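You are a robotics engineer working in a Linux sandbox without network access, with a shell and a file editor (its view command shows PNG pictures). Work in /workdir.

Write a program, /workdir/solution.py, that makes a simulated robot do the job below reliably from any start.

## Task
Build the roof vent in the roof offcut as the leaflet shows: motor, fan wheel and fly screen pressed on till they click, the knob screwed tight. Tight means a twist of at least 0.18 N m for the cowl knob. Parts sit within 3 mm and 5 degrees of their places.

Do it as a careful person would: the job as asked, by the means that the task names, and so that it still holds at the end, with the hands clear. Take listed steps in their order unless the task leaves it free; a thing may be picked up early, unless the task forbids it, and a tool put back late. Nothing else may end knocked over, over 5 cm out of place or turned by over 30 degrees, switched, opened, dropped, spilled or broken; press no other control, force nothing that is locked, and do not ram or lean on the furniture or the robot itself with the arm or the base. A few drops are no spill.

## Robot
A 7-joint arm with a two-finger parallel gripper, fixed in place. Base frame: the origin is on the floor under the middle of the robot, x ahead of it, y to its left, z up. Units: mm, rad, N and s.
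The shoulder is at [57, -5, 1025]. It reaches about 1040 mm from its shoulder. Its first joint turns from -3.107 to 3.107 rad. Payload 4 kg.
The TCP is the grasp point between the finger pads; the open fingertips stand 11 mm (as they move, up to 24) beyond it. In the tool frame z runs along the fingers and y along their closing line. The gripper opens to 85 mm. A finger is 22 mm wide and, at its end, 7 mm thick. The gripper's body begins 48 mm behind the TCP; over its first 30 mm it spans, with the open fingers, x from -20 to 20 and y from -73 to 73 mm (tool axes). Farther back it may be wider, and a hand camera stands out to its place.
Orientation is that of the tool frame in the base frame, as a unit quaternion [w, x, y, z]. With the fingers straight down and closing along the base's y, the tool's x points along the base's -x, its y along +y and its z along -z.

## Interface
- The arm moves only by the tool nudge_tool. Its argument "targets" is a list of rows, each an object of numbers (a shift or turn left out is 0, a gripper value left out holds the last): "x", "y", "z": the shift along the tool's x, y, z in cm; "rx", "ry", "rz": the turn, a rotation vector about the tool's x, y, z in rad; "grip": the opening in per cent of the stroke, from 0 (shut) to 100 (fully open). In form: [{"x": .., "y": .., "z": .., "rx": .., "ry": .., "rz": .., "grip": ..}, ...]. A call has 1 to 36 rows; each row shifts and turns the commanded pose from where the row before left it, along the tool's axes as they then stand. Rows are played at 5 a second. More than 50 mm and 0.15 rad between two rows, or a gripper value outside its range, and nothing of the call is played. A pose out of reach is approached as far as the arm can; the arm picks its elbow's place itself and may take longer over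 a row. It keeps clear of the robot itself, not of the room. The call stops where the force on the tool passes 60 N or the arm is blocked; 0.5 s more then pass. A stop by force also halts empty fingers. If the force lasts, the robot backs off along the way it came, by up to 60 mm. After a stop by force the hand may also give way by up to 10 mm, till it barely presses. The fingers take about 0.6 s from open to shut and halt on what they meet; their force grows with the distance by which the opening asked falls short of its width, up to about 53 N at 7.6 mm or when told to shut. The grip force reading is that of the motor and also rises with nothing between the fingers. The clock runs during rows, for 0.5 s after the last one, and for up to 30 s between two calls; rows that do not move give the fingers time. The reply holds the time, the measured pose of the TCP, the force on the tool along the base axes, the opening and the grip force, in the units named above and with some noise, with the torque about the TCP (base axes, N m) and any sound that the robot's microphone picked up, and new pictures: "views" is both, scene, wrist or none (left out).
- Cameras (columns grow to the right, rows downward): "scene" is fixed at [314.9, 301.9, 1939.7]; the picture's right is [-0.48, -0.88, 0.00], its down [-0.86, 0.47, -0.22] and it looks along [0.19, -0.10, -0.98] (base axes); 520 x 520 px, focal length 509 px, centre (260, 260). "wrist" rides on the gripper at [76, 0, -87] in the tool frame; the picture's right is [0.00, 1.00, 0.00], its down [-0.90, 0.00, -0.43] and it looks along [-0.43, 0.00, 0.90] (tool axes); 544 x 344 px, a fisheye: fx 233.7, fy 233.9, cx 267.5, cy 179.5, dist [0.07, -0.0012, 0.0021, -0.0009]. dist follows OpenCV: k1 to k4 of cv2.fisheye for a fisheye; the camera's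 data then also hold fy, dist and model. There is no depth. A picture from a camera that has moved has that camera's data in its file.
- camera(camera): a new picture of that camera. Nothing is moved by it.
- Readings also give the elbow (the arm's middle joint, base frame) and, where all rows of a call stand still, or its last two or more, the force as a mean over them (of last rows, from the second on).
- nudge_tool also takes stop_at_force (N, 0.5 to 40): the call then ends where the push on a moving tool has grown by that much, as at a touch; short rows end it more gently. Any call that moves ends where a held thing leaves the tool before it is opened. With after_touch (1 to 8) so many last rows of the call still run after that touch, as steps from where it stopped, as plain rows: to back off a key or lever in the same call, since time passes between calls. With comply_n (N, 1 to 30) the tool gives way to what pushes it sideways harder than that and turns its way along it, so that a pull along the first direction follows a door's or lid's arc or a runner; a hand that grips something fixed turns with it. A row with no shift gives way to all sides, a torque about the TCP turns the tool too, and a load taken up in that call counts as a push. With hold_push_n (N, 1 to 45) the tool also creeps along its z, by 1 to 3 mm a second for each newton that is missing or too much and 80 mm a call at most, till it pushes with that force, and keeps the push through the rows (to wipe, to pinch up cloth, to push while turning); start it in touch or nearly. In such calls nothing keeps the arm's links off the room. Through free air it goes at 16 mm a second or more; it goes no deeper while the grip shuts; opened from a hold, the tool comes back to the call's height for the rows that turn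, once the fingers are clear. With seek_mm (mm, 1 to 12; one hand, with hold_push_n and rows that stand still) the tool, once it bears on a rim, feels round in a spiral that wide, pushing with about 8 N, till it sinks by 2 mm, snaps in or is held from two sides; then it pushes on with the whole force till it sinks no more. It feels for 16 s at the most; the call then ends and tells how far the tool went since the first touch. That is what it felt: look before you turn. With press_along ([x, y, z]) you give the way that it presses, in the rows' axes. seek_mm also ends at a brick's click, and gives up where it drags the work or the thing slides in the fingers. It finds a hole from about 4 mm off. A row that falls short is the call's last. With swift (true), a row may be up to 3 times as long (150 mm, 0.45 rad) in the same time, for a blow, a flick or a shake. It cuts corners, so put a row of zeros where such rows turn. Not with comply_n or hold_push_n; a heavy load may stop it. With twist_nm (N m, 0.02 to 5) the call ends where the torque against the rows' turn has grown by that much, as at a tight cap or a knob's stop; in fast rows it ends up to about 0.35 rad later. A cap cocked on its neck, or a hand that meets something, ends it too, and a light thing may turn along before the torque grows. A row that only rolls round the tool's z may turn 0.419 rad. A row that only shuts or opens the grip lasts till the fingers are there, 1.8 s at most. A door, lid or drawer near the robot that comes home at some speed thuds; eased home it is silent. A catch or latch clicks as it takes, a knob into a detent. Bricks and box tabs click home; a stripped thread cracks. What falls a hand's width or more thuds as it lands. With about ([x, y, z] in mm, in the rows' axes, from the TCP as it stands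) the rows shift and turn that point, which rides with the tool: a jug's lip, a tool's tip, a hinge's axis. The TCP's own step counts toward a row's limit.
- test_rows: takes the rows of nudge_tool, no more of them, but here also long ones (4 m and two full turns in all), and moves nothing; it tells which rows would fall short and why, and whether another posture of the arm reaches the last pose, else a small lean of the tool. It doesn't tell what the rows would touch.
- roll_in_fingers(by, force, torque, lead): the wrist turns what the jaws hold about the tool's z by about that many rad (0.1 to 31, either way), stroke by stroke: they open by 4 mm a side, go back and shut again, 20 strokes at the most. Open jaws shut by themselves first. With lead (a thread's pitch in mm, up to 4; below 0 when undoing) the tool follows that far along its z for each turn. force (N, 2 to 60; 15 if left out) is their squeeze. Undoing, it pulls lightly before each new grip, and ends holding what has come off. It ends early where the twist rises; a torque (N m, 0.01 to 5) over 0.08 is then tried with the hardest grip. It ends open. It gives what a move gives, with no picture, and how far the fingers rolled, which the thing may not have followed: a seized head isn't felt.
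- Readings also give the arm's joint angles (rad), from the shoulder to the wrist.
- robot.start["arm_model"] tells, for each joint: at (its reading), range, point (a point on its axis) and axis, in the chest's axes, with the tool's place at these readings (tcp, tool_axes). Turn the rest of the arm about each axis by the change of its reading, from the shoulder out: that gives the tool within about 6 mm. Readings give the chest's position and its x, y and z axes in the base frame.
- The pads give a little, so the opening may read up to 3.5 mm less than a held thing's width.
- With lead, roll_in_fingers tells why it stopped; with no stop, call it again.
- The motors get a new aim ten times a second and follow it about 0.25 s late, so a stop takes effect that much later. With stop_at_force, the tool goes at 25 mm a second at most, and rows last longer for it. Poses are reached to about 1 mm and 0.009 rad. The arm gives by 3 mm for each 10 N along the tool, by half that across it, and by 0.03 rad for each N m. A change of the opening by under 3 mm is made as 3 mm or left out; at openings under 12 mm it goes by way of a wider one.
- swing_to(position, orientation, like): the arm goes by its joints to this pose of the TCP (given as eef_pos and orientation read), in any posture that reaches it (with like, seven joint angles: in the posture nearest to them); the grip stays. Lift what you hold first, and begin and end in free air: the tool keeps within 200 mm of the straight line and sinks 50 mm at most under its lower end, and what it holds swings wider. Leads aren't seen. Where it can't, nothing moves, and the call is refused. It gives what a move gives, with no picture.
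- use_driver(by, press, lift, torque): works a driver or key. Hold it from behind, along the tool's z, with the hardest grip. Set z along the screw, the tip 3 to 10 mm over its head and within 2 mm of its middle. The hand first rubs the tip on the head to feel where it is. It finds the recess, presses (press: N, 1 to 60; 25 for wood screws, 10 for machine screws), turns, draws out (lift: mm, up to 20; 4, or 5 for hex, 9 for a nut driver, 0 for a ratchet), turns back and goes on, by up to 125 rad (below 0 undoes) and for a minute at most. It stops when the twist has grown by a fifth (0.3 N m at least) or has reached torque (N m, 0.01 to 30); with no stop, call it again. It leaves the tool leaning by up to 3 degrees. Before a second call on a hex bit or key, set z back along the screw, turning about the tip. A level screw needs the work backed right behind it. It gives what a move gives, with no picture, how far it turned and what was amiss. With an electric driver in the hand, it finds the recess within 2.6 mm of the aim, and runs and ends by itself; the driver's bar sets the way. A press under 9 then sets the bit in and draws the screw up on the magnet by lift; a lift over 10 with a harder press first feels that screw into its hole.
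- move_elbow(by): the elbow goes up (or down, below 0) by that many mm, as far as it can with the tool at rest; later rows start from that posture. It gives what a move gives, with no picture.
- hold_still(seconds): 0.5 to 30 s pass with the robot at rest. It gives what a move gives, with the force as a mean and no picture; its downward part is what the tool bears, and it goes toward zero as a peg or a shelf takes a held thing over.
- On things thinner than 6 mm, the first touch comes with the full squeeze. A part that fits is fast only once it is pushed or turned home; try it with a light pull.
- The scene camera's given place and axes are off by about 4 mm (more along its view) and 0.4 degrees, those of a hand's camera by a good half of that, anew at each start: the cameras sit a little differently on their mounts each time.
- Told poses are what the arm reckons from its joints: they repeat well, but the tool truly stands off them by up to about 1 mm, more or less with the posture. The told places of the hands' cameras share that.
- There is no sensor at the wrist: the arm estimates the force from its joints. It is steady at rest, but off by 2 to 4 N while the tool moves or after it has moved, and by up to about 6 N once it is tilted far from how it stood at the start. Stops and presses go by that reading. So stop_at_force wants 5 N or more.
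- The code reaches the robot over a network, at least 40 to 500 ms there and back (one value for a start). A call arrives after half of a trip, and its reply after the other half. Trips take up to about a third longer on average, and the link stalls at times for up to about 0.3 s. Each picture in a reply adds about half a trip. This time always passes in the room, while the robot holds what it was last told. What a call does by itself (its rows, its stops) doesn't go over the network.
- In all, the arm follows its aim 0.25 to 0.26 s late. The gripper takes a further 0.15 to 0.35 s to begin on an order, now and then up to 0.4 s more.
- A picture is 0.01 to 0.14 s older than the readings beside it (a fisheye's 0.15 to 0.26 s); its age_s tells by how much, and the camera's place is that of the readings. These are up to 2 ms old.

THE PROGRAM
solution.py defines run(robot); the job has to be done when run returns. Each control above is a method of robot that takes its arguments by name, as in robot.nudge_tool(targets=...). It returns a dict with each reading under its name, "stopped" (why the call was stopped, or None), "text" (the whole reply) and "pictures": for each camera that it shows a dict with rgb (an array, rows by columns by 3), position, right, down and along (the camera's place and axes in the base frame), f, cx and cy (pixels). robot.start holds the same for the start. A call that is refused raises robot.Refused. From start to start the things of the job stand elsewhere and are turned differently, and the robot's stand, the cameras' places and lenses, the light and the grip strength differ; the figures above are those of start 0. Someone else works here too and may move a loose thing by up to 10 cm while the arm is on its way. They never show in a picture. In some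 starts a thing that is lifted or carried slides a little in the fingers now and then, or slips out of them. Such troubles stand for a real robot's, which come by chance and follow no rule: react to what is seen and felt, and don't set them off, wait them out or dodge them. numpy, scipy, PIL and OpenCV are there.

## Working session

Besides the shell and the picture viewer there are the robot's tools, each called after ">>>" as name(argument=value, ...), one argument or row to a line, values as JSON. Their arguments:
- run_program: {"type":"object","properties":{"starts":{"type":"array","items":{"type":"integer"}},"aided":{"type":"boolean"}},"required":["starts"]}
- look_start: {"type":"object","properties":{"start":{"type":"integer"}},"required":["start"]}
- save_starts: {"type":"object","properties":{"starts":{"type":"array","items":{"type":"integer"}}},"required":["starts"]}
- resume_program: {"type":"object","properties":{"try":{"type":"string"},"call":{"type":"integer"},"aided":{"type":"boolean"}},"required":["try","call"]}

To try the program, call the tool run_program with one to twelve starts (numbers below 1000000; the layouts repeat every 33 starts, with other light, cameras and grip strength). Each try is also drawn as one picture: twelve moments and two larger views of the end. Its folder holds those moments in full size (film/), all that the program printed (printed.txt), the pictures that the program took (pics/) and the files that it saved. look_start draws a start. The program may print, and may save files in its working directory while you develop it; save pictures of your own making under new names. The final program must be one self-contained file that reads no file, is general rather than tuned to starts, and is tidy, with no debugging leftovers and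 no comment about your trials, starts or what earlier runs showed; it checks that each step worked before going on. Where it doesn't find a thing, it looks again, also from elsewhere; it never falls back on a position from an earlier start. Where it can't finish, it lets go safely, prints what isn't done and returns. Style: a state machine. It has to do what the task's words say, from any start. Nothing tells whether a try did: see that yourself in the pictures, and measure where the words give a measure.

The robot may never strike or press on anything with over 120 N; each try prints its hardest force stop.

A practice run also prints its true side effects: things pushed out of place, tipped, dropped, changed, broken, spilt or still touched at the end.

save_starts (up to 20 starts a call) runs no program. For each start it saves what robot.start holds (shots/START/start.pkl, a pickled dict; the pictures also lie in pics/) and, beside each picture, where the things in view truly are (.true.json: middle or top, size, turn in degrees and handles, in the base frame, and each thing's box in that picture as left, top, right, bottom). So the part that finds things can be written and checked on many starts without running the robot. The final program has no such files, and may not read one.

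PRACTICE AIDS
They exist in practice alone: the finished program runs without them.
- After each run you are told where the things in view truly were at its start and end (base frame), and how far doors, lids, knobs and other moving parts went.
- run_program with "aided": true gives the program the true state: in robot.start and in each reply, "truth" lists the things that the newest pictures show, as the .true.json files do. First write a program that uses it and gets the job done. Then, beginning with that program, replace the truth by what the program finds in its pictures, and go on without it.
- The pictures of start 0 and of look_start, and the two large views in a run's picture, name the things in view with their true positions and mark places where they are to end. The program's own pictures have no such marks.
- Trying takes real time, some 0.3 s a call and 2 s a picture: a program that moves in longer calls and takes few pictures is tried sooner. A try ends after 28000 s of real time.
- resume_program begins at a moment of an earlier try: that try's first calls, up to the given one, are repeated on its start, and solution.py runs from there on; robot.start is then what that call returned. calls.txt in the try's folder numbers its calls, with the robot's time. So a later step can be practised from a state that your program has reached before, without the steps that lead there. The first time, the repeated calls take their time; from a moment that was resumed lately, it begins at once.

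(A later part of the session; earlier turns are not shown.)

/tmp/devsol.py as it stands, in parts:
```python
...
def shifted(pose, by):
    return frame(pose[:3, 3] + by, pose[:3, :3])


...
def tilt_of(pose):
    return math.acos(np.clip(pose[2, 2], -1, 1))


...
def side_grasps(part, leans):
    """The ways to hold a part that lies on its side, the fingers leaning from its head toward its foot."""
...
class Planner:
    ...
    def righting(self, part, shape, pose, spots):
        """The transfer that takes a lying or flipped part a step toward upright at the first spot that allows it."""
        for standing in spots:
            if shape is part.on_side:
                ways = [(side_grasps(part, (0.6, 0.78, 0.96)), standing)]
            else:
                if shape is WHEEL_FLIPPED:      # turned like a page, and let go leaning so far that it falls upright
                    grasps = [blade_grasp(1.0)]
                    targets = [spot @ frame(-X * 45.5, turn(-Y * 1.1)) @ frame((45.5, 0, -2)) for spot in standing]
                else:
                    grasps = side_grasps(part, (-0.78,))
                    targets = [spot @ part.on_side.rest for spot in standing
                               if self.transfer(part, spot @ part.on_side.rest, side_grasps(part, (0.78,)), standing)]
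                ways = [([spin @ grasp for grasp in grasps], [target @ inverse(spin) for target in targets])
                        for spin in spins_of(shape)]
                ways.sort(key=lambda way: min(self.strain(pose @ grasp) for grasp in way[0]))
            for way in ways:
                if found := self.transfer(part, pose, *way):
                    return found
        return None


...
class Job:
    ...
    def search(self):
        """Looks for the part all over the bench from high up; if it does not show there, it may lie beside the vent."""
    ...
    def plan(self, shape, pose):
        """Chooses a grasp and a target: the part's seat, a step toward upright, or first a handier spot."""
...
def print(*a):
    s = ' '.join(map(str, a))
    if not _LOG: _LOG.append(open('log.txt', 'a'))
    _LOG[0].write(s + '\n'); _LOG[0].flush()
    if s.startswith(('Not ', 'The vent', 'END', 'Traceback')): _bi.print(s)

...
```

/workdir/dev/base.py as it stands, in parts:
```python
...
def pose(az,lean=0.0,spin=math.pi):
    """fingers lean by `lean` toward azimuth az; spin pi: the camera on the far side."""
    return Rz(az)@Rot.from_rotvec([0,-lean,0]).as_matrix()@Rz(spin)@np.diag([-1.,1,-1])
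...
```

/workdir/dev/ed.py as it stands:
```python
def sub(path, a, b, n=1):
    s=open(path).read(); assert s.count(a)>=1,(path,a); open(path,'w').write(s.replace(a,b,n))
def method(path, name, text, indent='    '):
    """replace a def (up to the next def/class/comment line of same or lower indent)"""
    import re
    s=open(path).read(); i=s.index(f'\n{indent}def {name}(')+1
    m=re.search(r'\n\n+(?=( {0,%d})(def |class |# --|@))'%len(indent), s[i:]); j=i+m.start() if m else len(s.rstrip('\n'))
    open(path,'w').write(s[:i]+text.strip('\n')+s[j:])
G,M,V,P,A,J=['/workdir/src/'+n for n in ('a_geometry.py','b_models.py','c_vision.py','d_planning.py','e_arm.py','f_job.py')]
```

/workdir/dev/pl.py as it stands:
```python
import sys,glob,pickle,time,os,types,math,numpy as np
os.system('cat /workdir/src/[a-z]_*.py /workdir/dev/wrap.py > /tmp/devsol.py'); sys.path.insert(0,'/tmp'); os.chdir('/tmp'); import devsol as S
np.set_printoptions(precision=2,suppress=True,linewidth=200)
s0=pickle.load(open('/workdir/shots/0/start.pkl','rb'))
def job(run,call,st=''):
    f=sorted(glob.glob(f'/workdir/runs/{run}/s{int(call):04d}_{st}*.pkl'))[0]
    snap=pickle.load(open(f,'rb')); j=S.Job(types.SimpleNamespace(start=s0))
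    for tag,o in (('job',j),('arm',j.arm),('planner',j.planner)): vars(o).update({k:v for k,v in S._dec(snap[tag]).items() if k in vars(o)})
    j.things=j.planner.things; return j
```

```bash
cd /workdir; python3 - <<'E'
exec(open('dev/ed.py').read())
sub(P,"""                else:
                    grasps = side_grasps(part, (-0.78,))
""","""                else:                           # laid on its side, with the pads set off so that they clear the bench
                    grasps = [shifted(grasp, 3 * (X - Z)) for grasp in side_grasps(part, (-0.78,))]
""")
E
python3 - <<'E'
exec(open('/workdir/dev/pl.py').read())
import re
for run in ('041_start244','041_start243','041_start247'):
    log=open(f'/workdir/runs/{run}/log.txt').read().split('INJECT cowl knob')[1]
    call=re.search(r'== approach cowl knob t\d+ call (\d+)',log)[1]
    j=job(run,call,'approach'); shape,pose=j.things[j.name]; t=time.time(); p=j.plan(shape,pose)
    print(run,call,p and ((pose@p[0])[:3,3],p[1][:3,3],round(S.tilt_of(p[1]),2)),f'{time.time()-t:.1f}s')
E
sed -n '/FOUND v109/,$p' runs/041_start234/log.txt | grep 'INJECT\|FOUND\|^vent cowl\|^cowl knob\|plan \|== approach' | sed 's/\.0\b//g; s/  */ /g; s/ err.*//' | cut -c1-120 | head -34;  grep 'FOUND' runs/041_start252/log.txt | tail -22 | sed 's/\.0\b//g; s/  */ /g; s/ yaw.*//; s/|.*//' | tr '\n' ';'
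```

```text
041_start244 274 (array([455.29,  82.34, 874.94]), array([381.9 , 267.67, 865.56]), 1.57) 0.5s
041_start243 405 (array([676.88, -16.36, 875.44]), array([ 648.27, -238.85,  866.06]), 1.57) 0.3s
041_start247 353 (array([474.09, -65.1 , 874.94]), array([ 412.97, -160.48,  865.56]), 1.57) 0.2s
FOUND v109 APPROACH c[620.2 -30.5 861.1] yaw 108.6 tilt 47.6 | true [620, -33, 866] yaw -180 tilt 90
== approach cowl knob t775 call 426
cowl knob: it is not where it was
FOUND v113 APPROACH c[620.1 -28.6 866.1] yaw -85.8 tilt 64 | true [620, -33, 866] yaw -180 tilt 90
== approach cowl knob t806 call 436
 plan pick [626. -37. 886.] lean 0.15 span 594 q[-0.1 0.8 0. 1.3 -0.2 1.1 -1.4]
 plan put [552. -94. 873.] lean 0.97 span 518 q[ 0.3 0.9 0. 1.6 1. 1.3 -2.5]
== approach cowl knob t854 call 458
cowl knob: no grasp has room and is in reach
FOUND v122 APPROACH c[ 548.7 -105. 859.9] yaw 0 tilt 180 | true [548, -105, 859] yaw -124 tilt 180
== approach cowl knob t889 call 468
cowl knob: no grasp has room and is in reach
FOUND v126 APPROACH c[ 548.6 -105. 859.9] yaw 0 tilt 180 | true [548, -105, 859] yaw -124 tilt 180
== approach cowl knob t932 call 478
cowl knob: no grasp has room and is in reach
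FOUND v130 APPROACH c[ 548.7 -105. 859.9] yaw 0 tilt 180 | true [548, -105, 859] yaw -124 tilt 180
== approach cowl knob t976 call 488
cowl knob: no grasp has room and is in reach
FOUND v134 APPROACH c[ 548.7 -105. 859.9] yaw 0 tilt 180 | true [548, -105, 859] yaw -124 tilt 180
== approach cowl knob t1022 call 498
cowl knob: no grasp has room and is in reach
cowl knob: it was not seen for certain
FOUND v138 SEARCH nothing | true ([548, -105, 859], 180)
FOUND v140 LOCATE c[547. -85.3 866.7] yaw -59.8 tilt 90 | true [548, -105, 859] yaw -124 tilt 180
cowl knob: it was not seen for certain
FOUND v143 SEARCH nothing | true ([548, -105, 859], 180)
FOUND v145 LOCATE c[547.3 -85.5 866.7] yaw -58.7 tilt 90 | true [548, -105, 859] yaw -124 tilt 180
cowl knob: it was not seen for certain
FOUND v148 SEARCH nothing | true ([548, -105, 859], 180)
FOUND v154 LOCATE c[547.2 -85.5 866.7] yaw -58.4 tilt 90 | true [548, -105, 859] yaw -124 tilt 180
FOUND v157 APPROACH c[753.6 66.8 906.5] yaw 92 tilt 78.5 | true [548, -105, 859] yaw -124 tilt 180
== approach cowl knob t1172 call 547
cowl knob: it lies under the cowl, which has to come off again
== approach vent cowl t1187 call 550
FOUND v131 LOCATE c[ 998.9 -227. 865.9];FOUND v134 SEARCH nothing ;FOUND v140 LOCATE c[1004.3 -225.1 865.9];FOUND v143 SEARCH nothing ;FOUND v149 LOCATE c[509. 617.3 865.9];FOUND v152 SEARCH nothing ;FOUND v158 LOCATE c[ 691.1 -273.7 865.9];FOUND v161 SEARCH nothing ;FOUND v167 LOCATE c[1003.1 -296.3 865.9];FOUND v170 SEARCH nothing ;FOUND v176 LOCATE c[509.1 620.9 865.9];FOUND v179 SEARCH nothing ;FOUND v185 LOCATE c[ 691.1 -273. 865.9];FOUND v188 SEARCH nothing ;FOUND v194 LOCATE c[493.3 331.4 865.9];FOUND v197 SEARCH nothing ;FOUND v203 LOCATE c[1003. -227.8 865.9];FOUND v206 SEARCH nothing ;FOUND v212 LOCATE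 c[ 998.5 -227.8 865.9];FOUND v215 SEARCH nothing ;FOUND v221 LOCATE c[507.4 616.8 865.9];FOUND v224 GIVE_UP nothing ;
```

```bash
cd /workdir && dev/build.sh final && awk 'length>120' src/*.py | head && wc -l solution.py src/*.py && cat dev/resume.py && cat dev/build.sh && cat dev/inject.py
```

```text
1807 solution.py
  1807 solution.py
    97 src/a_geometry.py
   213 src/b_models.py
   355 src/c_vision.py
   256 src/d_planning.py
   160 src/e_arm.py
   726 src/f_job.py
  3614 total
"""resume.py RUN:CALL ... [extra.py] : builds solution.py to go on from the state entered after that call"""
import sys,glob,pickle,subprocess
snaps=[]; extra=''
for a in sys.argv[1:]:
    if a.endswith('.py'): extra=open(a).read(); continue
    run,call,*st=a.split(':')
    fs=sorted(glob.glob(f'/workdir/runs/{run}/s{int(call):04d}_{(st+[""])[0]}*.pkl'),key=lambda f:'next_part' not in f); print(fs)
    snaps.append(pickle.load(open(fs[0],'rb')))
s0=pickle.load(open('/workdir/shots/0/start.pkl','rb'))
start={'arm_model':{k:(v.tolist() if hasattr(v,'tolist') else v) for k,v in s0['arm_model'].items()}}
open('/tmp/res.py','w').write(f'''
inf = math.inf
_SNAPS = {snaps!r}
_START = {start!r}
def _run(robot):
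    _resume(robot, min(_SNAPS, key=lambda s: math.dist(_dec(s['arm'])['pose'][:3, 3], robot.start['eef_pos'])), _START).run()
'''+extra)
subprocess.run(['/workdir/dev/build.sh','/tmp/res.py'])
#!/bin/bash
cd /workdir; cat src/[a-z]_*.py > solution.py; [ "$1" = final ] || cat dev/wrap.py $1 >> solution.py; python3 -c "import solution" && wc -l solution.py

# practice only: lets parts fall on the way
import random as _rnd, os as _os
_R = _rnd.Random(); _DONE = set(); _ARM = {}
_P = {'square seal': .4, 'vent body': .4, 'fan motor': .6, 'fan wheel': .5, 'fly screen': .5, 'vent cowl': .5, 'cowl knob': .9}
_play = Arm.play
def _drop_play(self, rows, **o):
    if self.held and _G['state'] in ('carry', 'align') and not o and len(rows) > 3:
        name = self.held[0].name; job = _G['job']
        if name not in _DONE and (job.on_offcut(job.target) or _R.random() < .25):
            if name not in _ARM: _ARM[name] = 'none' if _R.random() > _P[name] else 'align' if _R.random() < .1 else 'carry'
            if _ARM[name] == _G['state']:
                _DONE.add(name); n = len(rows) - 3; k = min(n - 1, 30, int(n * _R.uniform(.05, 1)))
                rows = [dict(r) for r in rows[:k + 3]]; rows[max(k - 1, 0)]['grip'] = (self.gap + 5) / .85
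                print(f'INJECT {name} at row {k} of {n}')
                held, self.held = self.held, None
                _play(self, rows); _play(self, [{'grip': 0.0}]); self.held = held
                raise Dropped
    return _play(self, rows, **o)
Arm.play = _drop_play
```

```bash
cd /workdir && sed -n 1,620p src/f_job.py
```

```text
# ---------------------------------------------------------------- the job

State = enum.Enum('State', 'UNWIND SURVEY CALIBRATE NEXT_PART SEARCH LOCATE APPROACH REACH GRASP CARRY ALIGN SET_DOWN '
                           'PRESS SCREW TIGHTEN INSPECT PUT_ASIDE SLIPPED RECOVER FINISH GIVE_UP DONE')
TRIES_PER_PART = 16
MOST_STEPS = 400
KNOB_TORQUE = 0.32              # N m; the task asks for at least 0.18, and the reading is coarse
KNOB_TURN = 6 * 2 * math.pi     # from the thread's start to the cowl
STROKE = 5.2


class Job:
    """The state machine. Each state is the method of its name, and gives the next state."""

    def __init__(self, robot):
        self.robot = robot
        self.planner = Planner(robot.start)
        self.arm = Arm(robot, self.planner)
        self.things = self.planner.things
        self.todo, self.part = list(PARTS), None
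        self.aside = []             # parts that first have to be moved out of the way
        self.tries, self.trouble = collections.Counter(), ''
        self.spots = []             # places on the bench where a part can be put down in between
        self.centre = np.eye(4)     # the vent's axis in the offcut's frame
        self.decoys = []            # where something else was taken for the part
        self.lost_at = np.eye(4)    # where the part is to be looked for after a mishap
        self.grasp_plan = self.target = None
        self.unheard = []           # parts that sit in their places, but were not heard to click
        self.start_afresh()

    def start_afresh(self):
        """Forgets what has been heard and felt of the part so far."""
        self.clicks_before, self.presses, self.felt_high = self.arm.clicks, 0, False
        self.turned = self.knob_torque = 0.0

    def run(self):
        state, steps = State.UNWIND, itertools.count()
        while state is not State.DONE:
            if next(steps) == MOST_STEPS:
                state, self.trouble = State.GIVE_UP, 'no progress'
            try:
                state = getattr(self, state.name.lower())()
            except Dropped:
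                state = self.again(State.SLIPPED, 'it slipped out of the fingers')
            except (Blocked, self.robot.Refused, ValueError) as error:
                state = State.DONE if state is State.GIVE_UP else self.again(State.RECOVER, str(error))
        self.report()

    def report(self):
        if self.todo:
            print(f'Not done ({self.trouble}):', ', '.join(part.shape.name for part in self.todo))
        else:
            print(f'The vent is built; the knob took a twist of {self.knob_torque:.2f} N m.')
        if self.unheard:
            print('Not heard to click, so perhaps not pressed home:', ', '.join(self.unheard))

    def again(self, state, trouble):
        """Counts a setback, and goes on with `state` while there are tries left."""
        self.tries[self.name] += 1
        self.trouble = trouble
        print(f'{self.name}: {trouble}')
        return state if self.setbacks < TRIES_PER_PART else State.GIVE_UP

    @property
    def name(self):
        return self.part.shape.name if self.part else 'setting up'

    @property
    def setbacks(self):
        return self.tries[self.name]

    @property
    def built(self):
        return [part for part in PARTS if part not in self.todo]

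    # -- where things are

    @property
    def offcut(self):
        return self.things[OFFCUT.name][1]

    def seat(self, height):
        """The pose on the vent's axis at a height over the bench."""
        return self.offcut @ self.centre @ frame(Z * height)

    def put(self, shape, pose):
        self.things[shape.name] = shape, pose

    def lies(self):
        """The ways in which the part in hand may lie."""
        return [shape for shape in (self.part.shape, self.part.on_side, self.part.flipped) if shape]

    def stack_top(self):
        return max([OFFCUT_TOP] + [part.home + part.shape.height for part in self.built])

    def lookout(self, azimuth):
        """A high pose near the robot from which the hand camera sees the bench."""
        return frame(self.planner.shoulder + heading(azimuth) * 550 + Z * 135, tool_turn(azimuth, 0.5))

    def find_offcut(self, view):
        """Seeks the offcut on many levels; it tells the bench's height."""
        peaks = [colour_peaks(view, OFFCUT, level, 1)[0] for level in self.planner.shoulder[2] - np.arange(55, 340, 40)]
        for _, pose in sorted(peaks, key=lambda peak: -peak[0])[:4]:
            found = fit([view], OFFCUT, sight(view, OFFCUT, pose, 8, 0.1, 30).pose, (10, 10, 30, 0, 0, 0.1))
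            if found.support > 0.8 and found.count > 60 and colour_fit(view, OFFCUT, found.pose) > 0.3:
                away = heading(self.planner.azimuth(found.pose)) @ found.pose[:3, 0] > 0
                self.put(OFFCUT, found.pose @ upright(0, 0, 0, 0 if away else math.pi))
                self.planner.level = found.pose[2, 3]
                return

    def find_leaflet(self, view):
        for _, pose in colour_peaks(view, LEAFLET, self.planner.level, 2):
            found = sight(view, LEAFLET, pose, 56, 0.25)
            found = fit([view], LEAFLET, found.pose, (5, 5, 5, 0, 0, 0.03))
            if found.support > 0.7 and found.count > 30 and apart(found.pose, self.offcut) < 400:
                self.put(LEAFLET, found.pose)
                return

    def letdowns(self, pose):
        """How often the part has been sought in vain at this place."""
        return sum(apart(decoy, pose) < 20 for decoy in self.decoys)

    def candidates(self, view, shape):
        """The likely places of a loose part in a picture, as (score, shape, pose)."""
        found = []
        for score, pose in colour_peaks(view, shape, self.planner.level):
            if score > 0.2 and self.planner.distance(pose) < 990:
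                seen = sight(view, shape, pose, 6, 0.3 if shape.period < math.pi else None)
                likely = (1 - 0.8 * ramp(apart(pose, self.offcut), 480, 750)) * 0.6 ** self.letdowns(seen.pose)
                found.append((score * (0.4 + 0.6 * seen.support) * likely, shape, seen.pose))
        return found

    def find_parts(self, views, shapes):
        """Gives each part its best place in the pictures that no likelier thing has taken; tells the scores."""
        found = sorted((entry for view in views for shape in shapes for entry in self.candidates(view, shape)),
                       key=lambda entry: -entry[0])
        names, scores = {shape.name for shape in shapes}, {}
        for score, shape, pose in found:
            foot = pose @ inverse(shape.rest)
            taken = any(apart(foot, place) < 0.8 * other.skin[:, 0].max() + 10 for other, place in self.things.values()
                        if other is not LEAFLET and (other.name not in names or other.name in scores))
            if shape.name not in scores and not taken:
                scores[shape.name] = score
                self.put(shape, pose)
        return scores

    def look_for(self, view, name, reach, turn_by):
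        """Sights a thing near its known place in a picture of the hand camera."""
        view.cover[1:] = [thing for other, thing in self.things.items() if other != name]
        return sight(view, *self.things[name], reach, turn_by)

    def neighbours(self, pose, within):
        """The other loose parts whose edge is that near to a place, the nearest first."""
        def gap(part):
            shape, place = self.things[part.shape.name]
            return apart(place, pose) - shape.skin[:, 0].max()

        loose = [part for part in self.todo if part is not self.part and part.shape.name in self.things]
        return sorted((part for part in loose if gap(part) < within), key=gap)

    def measure_neighbours(self, view, pose):
        """Measures the loose parts round a place more exactly than the survey could."""
        for name in [part.shape.name for part in self.neighbours(pose, 160)]:
            found = self.look_for(view, name, 20, 0.2)
            if found.support > 0.75 and found.count > 30:
                self.put(self.things[name][0], found.pose)

    def register(self, view, pose):
        """Measures the offcut in a picture with the part at `pose`, so that the arm's small errors drop out."""
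        cover = view.cover
        view.cover = cover + [(self.part.shape, pose)] + [self.things[part.shape.name] for part in self.built]
        shifts = np.array(list(itertools.product(np.arange(-3.0, 3.1), repeat=3)))
        match = best_match(view, OFFCUT, [self.offcut], shifts)
        found = fit([view], OFFCUT, match, (1, 1, 1, 0, 0, 0.006), widths=(3, 2, 1.5))
        view.cover, rise = cover, found.pose[2, 3] - self.planner.level
        if found.support > 0.75 and found.count > 15 and abs(rise) < 3:
            view.camera = shifted(view.camera, -Z * rise)
            self.put(OFFCUT, shifted(found.pose, -Z * rise))

    # -- states

    def unwind(self):
        """Brings the arm into its working posture, high over the bench's edge and with the elbow up."""
        arm, azimuth = self.arm, self.planner.azimuth(self.arm.pose)
        high = self.planner.level + 220
        with contextlib.suppress(Blocked):
            arm.rise(self.lookout(azimuth)[2, 3] - arm.pose[2, 3], 40)
        if arm.pose[2, 3] < high:       # a joint is at its end
            with contextlib.suppress(Blocked):
                arm.travel(self.lookout(azimuth))
        for side in (0.0, -0.3, 0.3, -0.6) if arm.pose[2, 3] > high else ():
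            with contextlib.suppress(self.robot.Refused):
                arm.swing(self.lookout(azimuth + side))
                break
        return self.way_on()

    def survey(self):
        """Finds the offcut, the leaflet and the parts, with the arm in one place after another."""
        scene = View(self.robot.start['pictures']['scene'])
        along = scene.camera[:3, 2]
        middle = scene.eye + along * (scene.eye[2] - self.planner.shoulder[2] + 150) / -along[2]
        ahead = self.planner.azimuth(frame(middle)) + wrap(0.23 * self.setbacks, 0.6)
        first = math.copysign(0.8, self.planner.azimuth(self.arm.pose) - ahead)
        views, shapes = [scene], [MOTOR_ON_SIDE if part.shape is MOTOR else part.shape for part in PARTS]
        self.arm.grip(85)
        for side, enough in zip((first, 0.0, -first, -1.6 * first, 1.6 * first), (0.5, 0.5, 0.35, 0.35, 0.35)):
            self.arm.travel(self.lookout(ahead + side))
            views += [self.arm.look('scene'), self.arm.look()]
            for view in views[-2:] + views[:1]:
                if OFFCUT.name not in self.things:
                    self.find_offcut(view)
                if OFFCUT.name in self.things and LEAFLET.name not in self.things:
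                    self.find_leaflet(view)
            if LEAFLET.name in self.things:
                if sum(score > enough for score in self.find_parts(views, shapes).values()) == len(PARTS):
                    break
        if OFFCUT.name in self.things and LEAFLET.name in self.things:
            return State.CALIBRATE
        self.things.clear()
        return self.again(State.SURVEY, 'the offcut and the leaflet were not both found')

    def calibrate(self):
        """Measures the offcut and the hand camera's mount from turned views, and the height by a touch."""
        arm, views = self.arm, []
        azimuth = self.planner.azimuth(self.offcut)
        for twist, height in ((-1.7, 170), (-0.5, 110), (0.6, 150), (1.8, 110)):
            arm.travel(self.planner.within_reach(frame(apply(self.offcut, Z * height), tool_turn(azimuth + twist))))
            views.append(arm.look())
            if len(views) == 1:
                self.put(OFFCUT, sight(views[0], OFFCUT, self.offcut, 20, 0.06, 15).pose)
        mount_spread = (2.5, 2.5, 2.5, 0.005, 0.005, 0.005)
        found = fit(views, OFFCUT, self.offcut, (10, 10, 10, 0, 0, 0.05), None, mount_spread, (7, 5, 4, 3, 2, 1.5))
        if found.support < 0.75:
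            self.things.clear()
            return self.again(State.UNWIND, 'the offcut was not seen well')
        tips = apply(found.pose, (-78, 0, OFFCUT_TOP))
        above = frame(tips + Z * (fingertip(0) + 15), tool_turn(azimuth))
        arm.travel(shifted(above, Z * 12))
        arm.grip(0)
        arm.go(above, step=10)
        views.append(arm.look())
        error = arm.touch_height(34) - tips[2]
        arm.rise(30)
        if abs(error) > 12:
            return self.again(State.CALIBRATE, 'the offcut was not felt where it was seen')
        mount = inverse(views[0].told) @ shifted(views[0].camera, Z * error)
        for view in views:
            view.camera = view.told @ mount
        found = fit(views, OFFCUT, shifted(found.pose, Z * error), (10, 10, 0.1, 0, 0, 0.05), None, mount_spread)
        arm.mount = inverse(views[0].told) @ views[0].camera
        for shape, pose in list(self.things.values()):
            self.put(shape, shifted(pose, Z * (found.pose[2, 3] - self.planner.level)))
        self.put(OFFCUT, found.pose)
        self.planner.level = found.pose[2, 3]
        corners = [self.things[shape.name][1][:2, 3] for shape in (SEAL, BODY, OFFCUT) if shape.name in self.things]
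        self.spots = [np.average(corners, 0, weights) for weights in itertools.product((3, 1, 0), repeat=len(corners))
                      if sum(weights)]
        return State.NEXT_PART

    def next_part(self):
        if not self.todo:
            return State.FINISH
        self.part, self.decoys = (self.aside or self.todo)[0], []
        self.start_afresh()
        return State.APPROACH if self.name in self.things else State.SEARCH

    def search(self):
        """Looks for the part all over the bench from high up; if it does not show there, it may lie beside the vent."""
        azimuth = self.planner.azimuth(self.things.pop(self.name)[1] if self.name in self.things else self.offcut)
        self.arm.grip(85)
        views = []
        for side in (0.0, -0.7, 0.7):
            self.arm.travel(self.lookout(azimuth + side))
            views += [self.arm.look(), self.arm.look('scene')]
            score = self.find_parts(views, self.lies()).get(self.name, 0)
            if score > 0.5:
                break
        nooks = [self.offcut @ frame(heading(side * QUARTER) * 90) for side in range(4)]
        if score > 0.42 * 0.8 ** sum(map(self.letdowns, nooks)):
            self.lost_at = self.things[self.name][1]
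        else:
            self.lost_at = min(nooks, key=lambda nook: (self.letdowns(nook), apart(nook, self.lost_at)))
        return State.LOCATE

    def locate(self):
        """Looks from three sides for a part that has fallen or moved, however it lies and whatever it lies on."""
        arm, planner, middle = self.arm, self.planner, self.lost_at[:3, 3]
        height = planner.level + max(140, self.stack_top() + 85 if apart(self.lost_at, self.offcut) < 220 else 0)
        self.things.pop(self.name, None)
        arm.grip(85)
        azimuth, (x, y, _) = planner.azimuth(self.lost_at), middle - self.offcut[:3, 3]
< truncated lines 293-321 >
...aces(shape, self.planner.ground, self.lost_at[:3, 3], 115)
        if apart(self.lost_at, self.offcut) < 115:
            shape, shifts = self.part.shape, self.seat(self.part.loose)[:3, 3] + shifts_in(X, Y, 1, 1)
            yield shape, [(upright(0, 0, 0, yaw), shifts) for yaw in yaws_of(shape, 0.1)]

    def levelled(self, shape, pose):
        """The pose with what a fit cannot tell taken out: a round thing's spin, and a flat thing's slight tilt."""
        if shape is self.part.on_side:
            spun = turned_about(pose, Z, np.arange(-3.14, 3.14, 0.02), pose)
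            pose = min(spun, key=lambda pose: tilt_of(pose @ inverse(shape.rest)))
        foot = pose @ inverse(shape.rest)
        for level in self.planner.level + np.array([0, OFFCUT_TOP]):
            if abs(foot[2, 3] - level) < 4 and tilt_of(foot) < 0.02 + 2.5 / shape.radius:
                middle = apply(foot, Z * 8)
                return upright(*middle[:2], level, yaw_of(foot)) @ shape.rest
        return pose

    def free_spots(self, near):
        """The places on the bench that may have room for the part; near and roomy ones first."""
        radius = max(np.abs(self.part.shape.skin[:, :2]).max(), 30)
        outline = np.concatenate([circle(radius * share, 8) for share in (1.0, 0.65, 0.3)])

        def crowded(spot, margin):
            return self.planner.collides(outline + (*spot, self.planner.level), margin, [self.name])

        free = [spot for spot in self.spots if math.dist(spot, self.offcut[:2, 3]) > 100 and not crowded(spot, 12)]
        return sorted(free, key=lambda spot: math.dist(spot, near[:2, 3]) + 150 * crowded(spot, 35))

    def plan(self, shape, pose):
        """Chooses a grasp and a target: the part's seat, a step toward upright, or first a handier spot."""
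        part, planner = self.part, self.planner
        yaws = np.arange(0, 2 * math.pi, math.pi / 8)
        spots = [[upright(*spot, planner.level, yaw) for yaw in yaws] for spot in self.free_spots(pose)]
        seats = [self.seat(part.loose) @ upright(0, 0, 0, yaw) for yaw in yaws[::4 if part.hold.radius else 1]]

        def onward(pose, spots):
            if shape is part.shape:
                grasps = upright_grasps(part, part.hold.leans)
                return planner.transfer(part, pose, grasps, seats, self.hover_height() - part.loose)
            return planner.righting(part, shape, pose, spots)

        def handy(standing):
            targets = [spot @ shape.rest for spot in standing]
            if shape is part.on_side:
                return [target for target in targets if onward(target, [standing])]
            return targets if onward(targets[0], [standing]) else []

        def plans():
            if part not in self.aside:
                yield onward(pose, spots)
            for grasps in plain_grasps(part, shape):
                grasps = [grasp for grasp in grasps if planner.hand_fits(part, pose, grasp, 5)]
                for standing in spots if grasps else ():
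                    if part not in self.aside or apart(standing[0], pose) > 60:
                        yield planner.transfer(part, pose, grasps, handy(standing))

        return next(filter(None, plans()), None)

    def hover_height(self):
        return self.stack_top() + 10

    def on_offcut(self, pose):
        below = np.r_[pose[:2, 3], self.planner.level + OFFCUT_TOP / 2]
        return OFFCUT.holds(self.offcut, [below], 0)[0] or apart(pose, self.offcut) < 80

    def on_bench(self, foot):
        return abs(foot[2, 3] - self.planner.level) < 1 and tilt_of(foot) < 0.02

    def view_pose(self, shape, pose, tool, above):
        """The tool's pose for a look at a part, with the fingertips that far above its top."""
        return shifted(tool, Z * (apply(pose, shape.skin)[:, 2].max() + above + 24 - tool[2, 3]))

    def approach(self):
        """Goes over the part, finds it exactly and plans how to take it."""
        part, (shape, pose) = self.part, self.things[self.name]
        foot = pose @ inverse(shape.rest)
        self.arm.grip(55)
        over = frame(foot[:3, 3], tool_turn(self.planner.azimuth(pose)))
        view = self.arm.look_from(self.view_pose(shape, pose, over, 55))
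        self.measure_neighbours(view, pose)
        # From one side the two ends of the lying knob look too much alike, so its known heading is kept.
        turn_by = 0.05 if tilt_of(foot) > 0.02 else 0.5 if shape is KNOB_ON_SIDE else None
        found = self.look_for(view, self.name, 16, turn_by)
        if found.support < (0.55 if colour_fit(view, shape, found.pose) > 0.3 else 0.7):
            return self.lose('it is not where it was')
        pose = found.pose
        if shape in (KNOB, KNOB_FLIPPED) and shows_bore(view, pose) != (shape is KNOB_FLIPPED):
            shape, pose = KNOB if shape is KNOB_FLIPPED else KNOB_FLIPPED, pose @ KNOB_FLIPPED.rest
        self.put(shape, pose)
        if self.on_bench(foot):
            self.spots.append((pose @ inverse(shape.rest))[:2, 3])
        if state := self.seated():
            return state
        cowl, knob = PARTS[-2:]
        if self.todo == [knob] and apart(pose, self.offcut) < 108 and pose[2, 3] < self.planner.level + cowl.home:
            self.todo, self.aside = [cowl, knob], [cowl, knob]
            return self.again(State.NEXT_PART, 'it lies under the cowl, which has to come off again')
        if plan := self.plan(shape, pose):
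            self.grasp_plan, self.target = plan
            return State.REACH
        self.aside = self.aside or self.neighbours(pose, 70)[:1]
        if self.aside and part not in self.aside:
            return self.again(State.NEXT_PART, 'another part is in the way')
        return self.lose('no grasp has room and is in reach')

    def lose(self, trouble):
        """Doubts the part's place, and has it looked for afresh round there."""
        self.lost_at = self.things[self.name][1]
        self.decoys.append(self.lost_at)
        return self.again(State.LOCATE, trouble)

    def still_there(self, view):
        """Updates the part's pose from a close picture; tells whether it is where it was."""
        shape, pose = self.things[self.name]
        found = self.look_for(view, self.name, 4, 0.05)
        if found.support < (0.33 if shape.radius < 50 else 0.6) or apart(found.pose, pose) > 4:
            return False
        self.put(shape, found.pose)
        return True

    def grasp_tool(self):
        return self.things[self.name][1] @ self.grasp_plan

    def reach(self):
        """Takes the open fingers down round the part."""
        arm, (shape, pose) = self.arm, self.things[self.name]
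        arm.grip(width_of(self.part, self.grasp_plan) + self.part.hold.slack)
        if not self.still_there(arm.look_from(self.view_pose(shape, pose, self.grasp_tool(), 10))):
            return self.again(State.APPROACH, 'it has been moved')
        tool = self.grasp_tool()
        up = unit(Z - tool[:3, 1] * tool[2, 1])     # as steep as can be between the pads
        arm.go(shifted(tool, up * min((arm.pose[2, 3] - 3 - tool[2, 3]) / up[2], 45)), step=10)
        if arm.feel(shifted(tool, up * 1.5), 9, 5) and arm.pose[2, 3] > tool[2, 3] + 4:
            return self.again(State.RECOVER, 'the fingers met something')
        return State.GRASP if self.still_there(arm.look()) else self.again(State.RECOVER, 'it has been moved')

    def grasp(self):
        """Grips the part and lifts it a little."""
        arm = self.arm
        arm.settle(self.grasp_tool())
        arm.grip(0)
        if abs(arm.gap - width_of(self.part, self.grasp_plan)) > 4:
            return self.again(State.RECOVER, 'the grip missed')
        arm.hold(*self.things[self.name])
        self.start_afresh()
        arm.rise(20, 7)
        if not self.check_hold(arm.look()):
            return self.again(State.PUT_ASIDE, 'it sits badly in the fingers')
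        return State.CARRY

    def check_hold(self, view):
        """Updates the part's pose in the fingers; tells whether it was seen there."""
        shape, in_hand = self.arm.held
        found = sight_in_hand(view, shape, self.arm.pose, self.arm.pose @ in_hand)
        if found.support > 0.45:
            self.arm.held = shape, inverse(self.arm.pose) @ found.pose
        self.put(shape, self.arm.pose @ self.arm.held[1])
        return found.support > 0.45

    def tool_for(self, pose):
        return pose @ inverse(self.arm.held[1])

    def carry_to(self, pose):
        self.arm.travel(self.planner.within_reach(self.tool_for(pose), self.planner.easy_span + 15))

    def carry(self):
        """Takes the part over its seat, or sets it on the bench as planned."""
        arm, part = self.arm, self.part
        if self.on_offcut(self.target):
            self.carry_to(shifted(self.target, Z * (self.hover_height() - part.loose)))
            return State.ALIGN
        self.carry_to(shifted(self.target, Z * 20))
        if self.check_hold(arm.look()):
            arm.go(shifted(self.tool_for(self.target), Z * 10), step=10)
        by_blade = arm.held[0] is WHEEL_FLIPPED     # that hold does not bear being pressed on the bench
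        arm.feel(shifted(self.tool_for(self.target), Z * (2 if by_blade else -6)))
        arm.release()
        arm.rise(40)
        self.aside = [other for other in self.aside if other is not part]
        for shape in self.lies():
            if abs(shape.rest[2, 2] - self.target[2, 2]) < 0.1:
                self.put(shape, self.levelled(shape, self.target))
                return State.NEXT_PART
        self.lost_at = self.target
        return State.LOCATE

    def align(self):
        """Brings the part just over its seat, looking at both till they stay in line."""
        arm, part = self.arm, self.part
        for step in range(4):
            view = arm.look()
            self.register(view, arm.pose @ arm.held[1])
            if not self.check_hold(view):
                return self.again(State.PUT_ASIDE, 'it sits badly in the fingers')
            yaw = yaw_of(inverse(self.offcut) @ arm.pose @ arm.held[1])
            self.target = self.seat(part.clear) @ upright(0, 0, 0, yaw - wrap(yaw, QUARTER) * bool(part.hold.radius))
            goal = shifted(self.tool_for(self.target), Z * 6)
            if step and arm.error(goal) < 2.5:
                break
            arm.go(shifted(goal, Z * max(3, arm.pose[2, 3] - goal[2, 3])), goal, step=10)
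        arm.go(shifted(goal, -Z * 3))
        arm.settle(shifted(goal, -Z * 3))
        return State.SET_DOWN

    def set_down(self):
        """Lowers the part by feel till it bears, and lets go."""
        arm, part = self.arm, self.part
        shape, in_hand = arm.held
        below = shifted(self.tool_for(self.target), Z * (part.loose - part.clear - 7))

        def too_high(*holds):
            return max((arm.pose @ hold)[2, 3] for hold in holds) - self.planner.level - part.loose

        if shape is SEAL:       # it has no rim to catch on
            arm.feel(shifted(below, -Z * 5))
        else:
            # A slide in the fingers may have been misjudged, so the hold as it was taken counts too.
            for force in (6, 9):
                arm.feel(below, force)
                if too_high(in_hand, inverse(self.grasp_plan)) < 2.5:
                    break
            else:
                arm.seek()
            if too_high(in_hand) > 2.5:
                arm.rise(part.clear + 8 - part.loose - too_high(in_hand), 5)
                remedy = State.ALIGN if self.setbacks % 3 < 2 else State.PUT_ASIDE
                return self.again(remedy, 'it did not go onto its seat')
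        self.put(shape, arm.pose @ in_hand)
        arm.release()
        if shape is KNOB:
            return State.SCREW
        arm.rise(shape.height - part.hold.low + 8)
        return State.INSPECT

    def press(self):
        """Pushes the part home with the fingertips."""
        arm, (opening, height) = self.arm, self.part.press
        bearing = self.seat(self.part.loose + height)[:3, 3]
        clear = self.part.shape.height - height + 12
        above = frame(bearing + Z * (fingertip(opening) + clear), tool_turn(twist_and_tilt(arm.pose)[0]))
        rotation = self.planner.within_reach(above, self.planner.easy_span + 12)[:3, :3]
        lower_edge = -rotation[:, 0] * np.clip(rotation[2, 0] * 150, -11, 11)
        tool = frame(bearing - rotation[:, 2] * fingertip(opening) - lower_edge, rotation)
        arm.grip(opening)
        arm.go(shifted(tool, Z * clear), shifted(tool, Z * 7), step=10)
        arm.settle(shifted(tool, Z * 6), 1.5)
        for force in (6, 9):
            arm.feel(shifted(tool, -Z * 8), force)
            self.felt_high = arm.pose[2, 3] - tool[2, 3] > 4
            if not self.felt_high:
                break
        if not (self.felt_high or self.clicked()):
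            arm.push_till_click()
            self.presses += 1
        arm.rise(clear)
        return State.INSPECT

    def take_knob(self, twist, opening):
        """Turns the open hand to that twist and grips the knob on its stud."""
        arm, hold = self.arm, self.part.hold
        arm.roll_to(twist, 0.4)
        place = self.seat(self.part.home + 3 + fingertip(hold.width))[:3, 3]
        tool = frame(place, tool_turn(twist_and_tilt(arm.pose)[0]))
        arm.settle(self.planner.within_reach(tool, self.planner.easy_span + 12), 1.3)
        arm.grip(opening)

    def screw(self):
        """Turns the knob down its stud, stroke by stroke and with a light grip, till it bears."""
        arm, width = self.arm, self.part.hold.width
        self.take_knob(STROKE / 2, width - 3)
        if arm.gap < width - 2:
            arm.grip(width + 10)
            arm.rise(30)
            self.lost_at = self.offcut
            return self.again(State.LOCATE, 'it is not on the stud')
        before = arm.twist()
        stopped = arm.roll_to(-STROKE / 2, 0.4 if self.turned < KNOB_TURN - STROKE else 0.2, 2.0, twist_nm=0.3)
        self.turned += max(before - arm.twist(), 0.5)
        arm.grip(width + 10)
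        return State.TIGHTEN if stopped or self.turned > KNOB_TURN else State.SCREW

    def tighten(self):
        """Turns the knob on a little at a time with the full grip; the twist is read as the fingers let go."""
        arm = self.arm
        for attempt in range(7):
            self.take_knob(arm.twist() if attempt else 1.0, 0)
            arm.roll_to(arm.twist() - 0.25, 0.05)
            loaded = arm.torque
            arm.grip(self.part.hold.width + 10)
            self.knob_torque = loaded - arm.torque
            if self.knob_torque > KNOB_TORQUE or (self.knob_torque < 0.1 and attempt):
                break
        if self.knob_torque <= KNOB_TORQUE and self.turned < KNOB_TURN + 2 * STROKE:
            return State.SCREW
        arm.rise(30)
        return State.INSPECT

    def inspect(self):
        """Checks from above that the part sits in its place."""
        arm, part = self.arm, self.part
```

```bash
cd /workdir && cp solution.py dev/final_042cand.py && ls runs | tail -20 && ls runs/041_start244/*.pkl | tail -30 | xargs -n1 basename | tr '\n' ' '; echo; ls runs/041_start243/*.pkl | tail -40 | xargs -n1 basename | tr '\n' ' '; echo;  ls runs/041_start247/*.pkl | tail -40 | xargs -n1 basename | tr '\n' ' '; python3 dev/resume.py 041_start244:274 041_start243:405 041_start247:353
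```

```text
039_start1029
039_start1030
039_start1031
039_start1032
039_start1033
039_start1034
039_start1035
040_start1017
041_start234
041_start243
041_start244
041_start246
041_start247
041_start248
041_start249
041_start250
041_start251
041_start252
041_start253
041_start254
v136.pkl v137.pkl v138.pkl v139.pkl v140.pkl v141.pkl v142.pkl v143.pkl v144.pkl v145.pkl v146.pkl v147.pkl v148.pkl v149.pkl v150.pkl v151.pkl v152.pkl v153.pkl v154.pkl v155.pkl v156.pkl v157.pkl v158.pkl v159.pkl v160.pkl v161.pkl v162.pkl v163.pkl v164.pkl v165.pkl 
v158.pkl v159.pkl v160.pkl v161.pkl v162.pkl v163.pkl v164.pkl v165.pkl v166.pkl v167.pkl v168.pkl v169.pkl v170.pkl v171.pkl v172.pkl v173.pkl v174.pkl v175.pkl v176.pkl v177.pkl v178.pkl v179.pkl v180.pkl v181.pkl v182.pkl v183.pkl v184.pkl v185.pkl v186.pkl v187.pkl v188.pkl v189.pkl v190.pkl v191.pkl v192.pkl v193.pkl v194.pkl v195.pkl v196.pkl v197.pkl 
v151.pkl v152.pkl v153.pkl v154.pkl v155.pkl v156.pkl v157.pkl v158.pkl v159.pkl v160.pkl v161.pkl v162.pkl v163.pkl v164.pkl v165.pkl v166.pkl v167.pkl v168.pkl v169.pkl v170.pkl v171.pkl v172.pkl v173.pkl v174.pkl v175.pkl v176.pkl v177.pkl v178.pkl v179.pkl v180.pkl v181.pkl v182.pkl v183.pkl v184.pkl v185.pkl v186.pkl v187.pkl v188.pkl v189.pkl v190.pkl 1922 solution.py
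['/workdir/runs/041_start244/s0274_approach.pkl']
['/workdir/runs/041_start243/s0405_approach.pkl']
['/workdir/runs/041_start247/s0353_approach.pkl']
```

```bash
cd /workdir && sed -n 285,325p src/f_job.py; echo ...; sed -n 618,726p src/f_job.py
```

```text
    def locate(self):
        """Looks from three sides for a part that has fallen or moved, however it lies and whatever it lies on."""
        arm, planner, middle = self.arm, self.planner, self.lost_at[:3, 3]
        height = planner.level + max(140, self.stack_top() + 85 if apart(self.lost_at, self.offcut) < 220 else 0)
        self.things.pop(self.name, None)
        arm.grip(85)
        azimuth, (x, y, _) = planner.azimuth(self.lost_at), middle - self.offcut[:3, 3]
        best = math.atan2(y, x) - azimuth if 40 < math.hypot(x, y) < 160 else 0      # past the vent, not over it
        twists = sorted(np.arange(-2, 3) * 1.2, key=lambda twist: abs(wrap(twist - best)))[:3]
        views = [arm.look_from(frame((*middle[:2], height), tool_turn(azimuth + twist)))
                 for twist in sorted(twists, reverse=arm.twist() > 0)]
        for view in views:
            view.cover += self.things.values()
        score, shape, pose = max(
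            ((score * 0.85 ** self.letdowns(found.pose), shape, found.pose) for shape, places in self.whereabouts()
             for score, found in sight_fallen(views, shape, places)), key=lambda entry: entry[0])
        if score < 0.5:
            self.decoys.append(self.lost_at)
        if score < max(0.45, 0.72 - 0.05 * self.setbacks):
            self.lost_at = pose if score >= 0.5 else self.lost_at
            return self.again(State.LOCATE if score >= 0.5 else State.SEARCH, 'it was not seen for certain')
        if self.part.on_side and abs(pose[2, 2]) < 0.8:
            shape = self.part.on_side
        pose = self.levelled(shape, pose)
        self.put(shape, pose)
        if state := self.seated():
            return state
        if shape is BODY and self.built:    # it may have knocked the seal, which is then looked at again
            self.todo, self.aside = list(PARTS), [] if self.on_bench(pose) else [self.part]
            return State.NEXT_PART
        return State.APPROACH

    def whereabouts(self):
        """The shapes and places in which the lost part may be: fallen anyhow, or slid onto its seat."""
        for shape in self.lies():
            yield shape, resting_places(shape, self.planner.ground, self.lost_at[:3, 3], 115)
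        if apart(self.lost_at, self.offcut) < 115:
            shape, shifts = self.part.shape, self.seat(self.part.loose)[:3, 3] + shifts_in(X, Y, 1, 1)
            yield shape, [(upright(0, 0, 0, yaw), shifts) for yaw in yaws_of(shape, 0.1)]

...
    def inspect(self):
        """Checks from above that the part sits in its place."""
        arm, part = self.arm, self.part
        shape, pose = self.things[part.shape.name]
        height = part.loose if part.press and not self.clicked() else part.home
        home = self.seat(height) @ upright(0, 0, 0, yaw_of(inverse(self.offcut) @ pose))
        arm.grip(60)
        view = arm.look_from(self.view_pose(shape, home, frame(home[:3, 3], tool_turn(self.planner.azimuth(home))), 35))
        self.register(view, home)
        level = sight(view, shape, home, 4, 0.1 if part.hold.radius else None)
        found = plainest(shape, level, fit([view], shape, level.pose, (3, 3, 2, 0.05, 0.05, 0.05 * bool(shape.period))))
        self.put(shape, found.pose if found.support > 0.45 else home)
        self.lost_at = home
        if (found.support > 0.45 or self.clicked()) and (state := self.seated()):
            return state
        return self.again(State.LOCATE, 'it is not in its place')

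    def clicked(self):
        return bool(self.part.press) and self.arm.clicks > self.clicks_before

    def seated(self):
        """What is to be done next if the part is on its seat; None if it is not."""
        part = self.part
        shape, pose = self.things[part.shape.name]
        off = inverse(self.seat(part.home)) @ pose
        aside, above = math.hypot(*off[:2, 3]), off[2, 3]
        yaw = abs(wrap(yaw_of(off), QUARTER)) if part.hold.radius else 0
        play = {SEAL: 1.5, BODY: 2.5}.get(shape, 4)     # the later parts go along when the body shifts in its hole
        placed = (aside < play and -3 < above < part.loose - part.home + 3 and not self.felt_high
                  and tilt_of(off) < (0.05 if shape.radius > 45 else 0.15) and yaw < 0.03)
        if not (placed or self.clicked()) or (part in self.aside and part.shape is COWL):
            return None
        if shape is KNOB and not (self.knob_torque > KNOB_TORQUE and above < 3.5):
            self.turned = 0.0
            return self.again(State.SCREW, 'it is not tight')
        if part.press and not self.clicked():
            if self.presses < 3:
                return self.again(State.PRESS, 'it has not clicked') if self.presses else State.PRESS
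            self.unheard.append(self.name)
        if shape in (BODY, SCREEN) and placed:
            self.centre = self.centre @ frame(off[:3, 3] * (1, 1, 0))
        self.put(part.shape, self.seat(part.home) @ upright(0, 0, 0, yaw_of(off)))
        self.todo, self.aside = PARTS[PARTS.index(part) + 1:], []
        return State.NEXT_PART

    def put_aside(self):
        """Sets the held part down on a free spot of the bench, however it hangs in the fingers."""
        arm = self.arm
        shape, in_hand = arm.held
        now = arm.pose @ in_hand
        drop = apply(now, shape.skin)[:, 2].min() - self.planner.level
        places = [shifted(now, np.r_[spot - now[:2, 3], -drop]) for spot in self.free_spots(now) + [now[:2, 3]]]
        down = min(places, key=lambda place: self.planner.collides(apply(place, shape.skin), 8, [self.name]))
        self.carry_to(shifted(down, Z * 30))
        arm.feel(shifted(arm.pose, -Z * 55), 6, 4)
        self.lost_at = down
        arm.release()
        arm.rise(60)
        return State.LOCATE

    def slipped(self):
        """A part that is still caught by its tip is put aside; one that fell is looked for below the hand."""
        arm = self.arm
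        shape, in_hand = arm.held
        self.lost_at = arm.pose @ in_hand
        if arm.gap > 2 and shape in (MOTOR, SCREEN):
            arm.hold(shape, shifted(self.lost_at, -Z * (shape.height - self.part.hold.low - 10)))
            return State.PUT_ASIDE
        arm.release()
        arm.rise(60)
        return State.LOCATE

    def recover(self):
        """Frees the hand after a setback."""
        arm = self.arm
        if not arm.held:
            arm.release()
        with contextlib.suppress(Blocked):
            arm.rise(40)
        return State.UNWIND if self.trouble == FELL_SHORT else self.way_on()

    def way_on(self):
        """The state with which the work starts, or starts again after a setback."""
        if not self.part:
            return State.SURVEY
        if self.arm.held:
            return State.PUT_ASIDE
        if self.name not in self.things:
            return State.SEARCH
        self.lost_at = self.things[self.name][1]
        return State.LOCATE

    def finish(self):
        self.arm.grip(85)
        self.arm.travel(self.lookout(self.planner.azimuth(self.offcut)))
        return State.DONE

    def give_up(self):
        """Lets go of what is held, on the bench, and takes the hand clear."""
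        if self.arm.held:
            with contextlib.suppress(Dropped, Blocked):
                self.put_aside()
        self.arm.grip(max(self.arm.gap, 55))
        self.arm.rise(80)
        return State.DONE


def run(robot):
    Job(robot).run()
```

>>> resume_program(
  try="041_start244",
  call=274,
  aided=true,
)

```text
start 244: the program ran to its end; ended at 665 s after 127 calls; force stops 0; side effects: none; picture: runs/042_start244/film.png
truly, at the start (base frame, mm): square seal middle [399.0, 450.0, 854.0], turned -91.0 degrees; vent body middle [589.0, 631.0, 876.0], turned 32.0 degrees; vent cowl middle [574.0, -2.0, 870.0], turned 156.0 degrees; fan motor middle [387.0, 135.0, 864.0], turned -14.0 degrees; fan wheel middle [382.0, 258.0, 861.0], turned -82.0 degrees; fly screen middle [370.0, 16.0, 886.0], turned -85.0 degrees; cowl knob middle [347.0, -145.0, 859.0], turned -87.0 degrees; roof offcut middle [565.0, 250.0, 870.0], turned -90.0 degrees
truly, at the end (base frame, mm): square seal middle [566.0, 250.0, 894.0], turned 180.0 degrees; vent body middle [566.0, 250.0, 908.0], turned 0.0 degrees; vent cowl middle [566.0, 250.0, 967.0], turned 179.0 degrees; fly screen middle [566.0, 250.0, 962.0], turned -63.0 degrees; cowl knob middle [383.0, 260.0, 859.0], turned 25.0 degrees; roof offcut middle [565.0, 250.0, 870.0], turned -90.0 degrees; vent leaflet middle [799.0, 250.0, 983.0], turned -90.0 degrees
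Not done (the arm fell short): cowl knob
END t 664.7 calls 401 pictures 10
```

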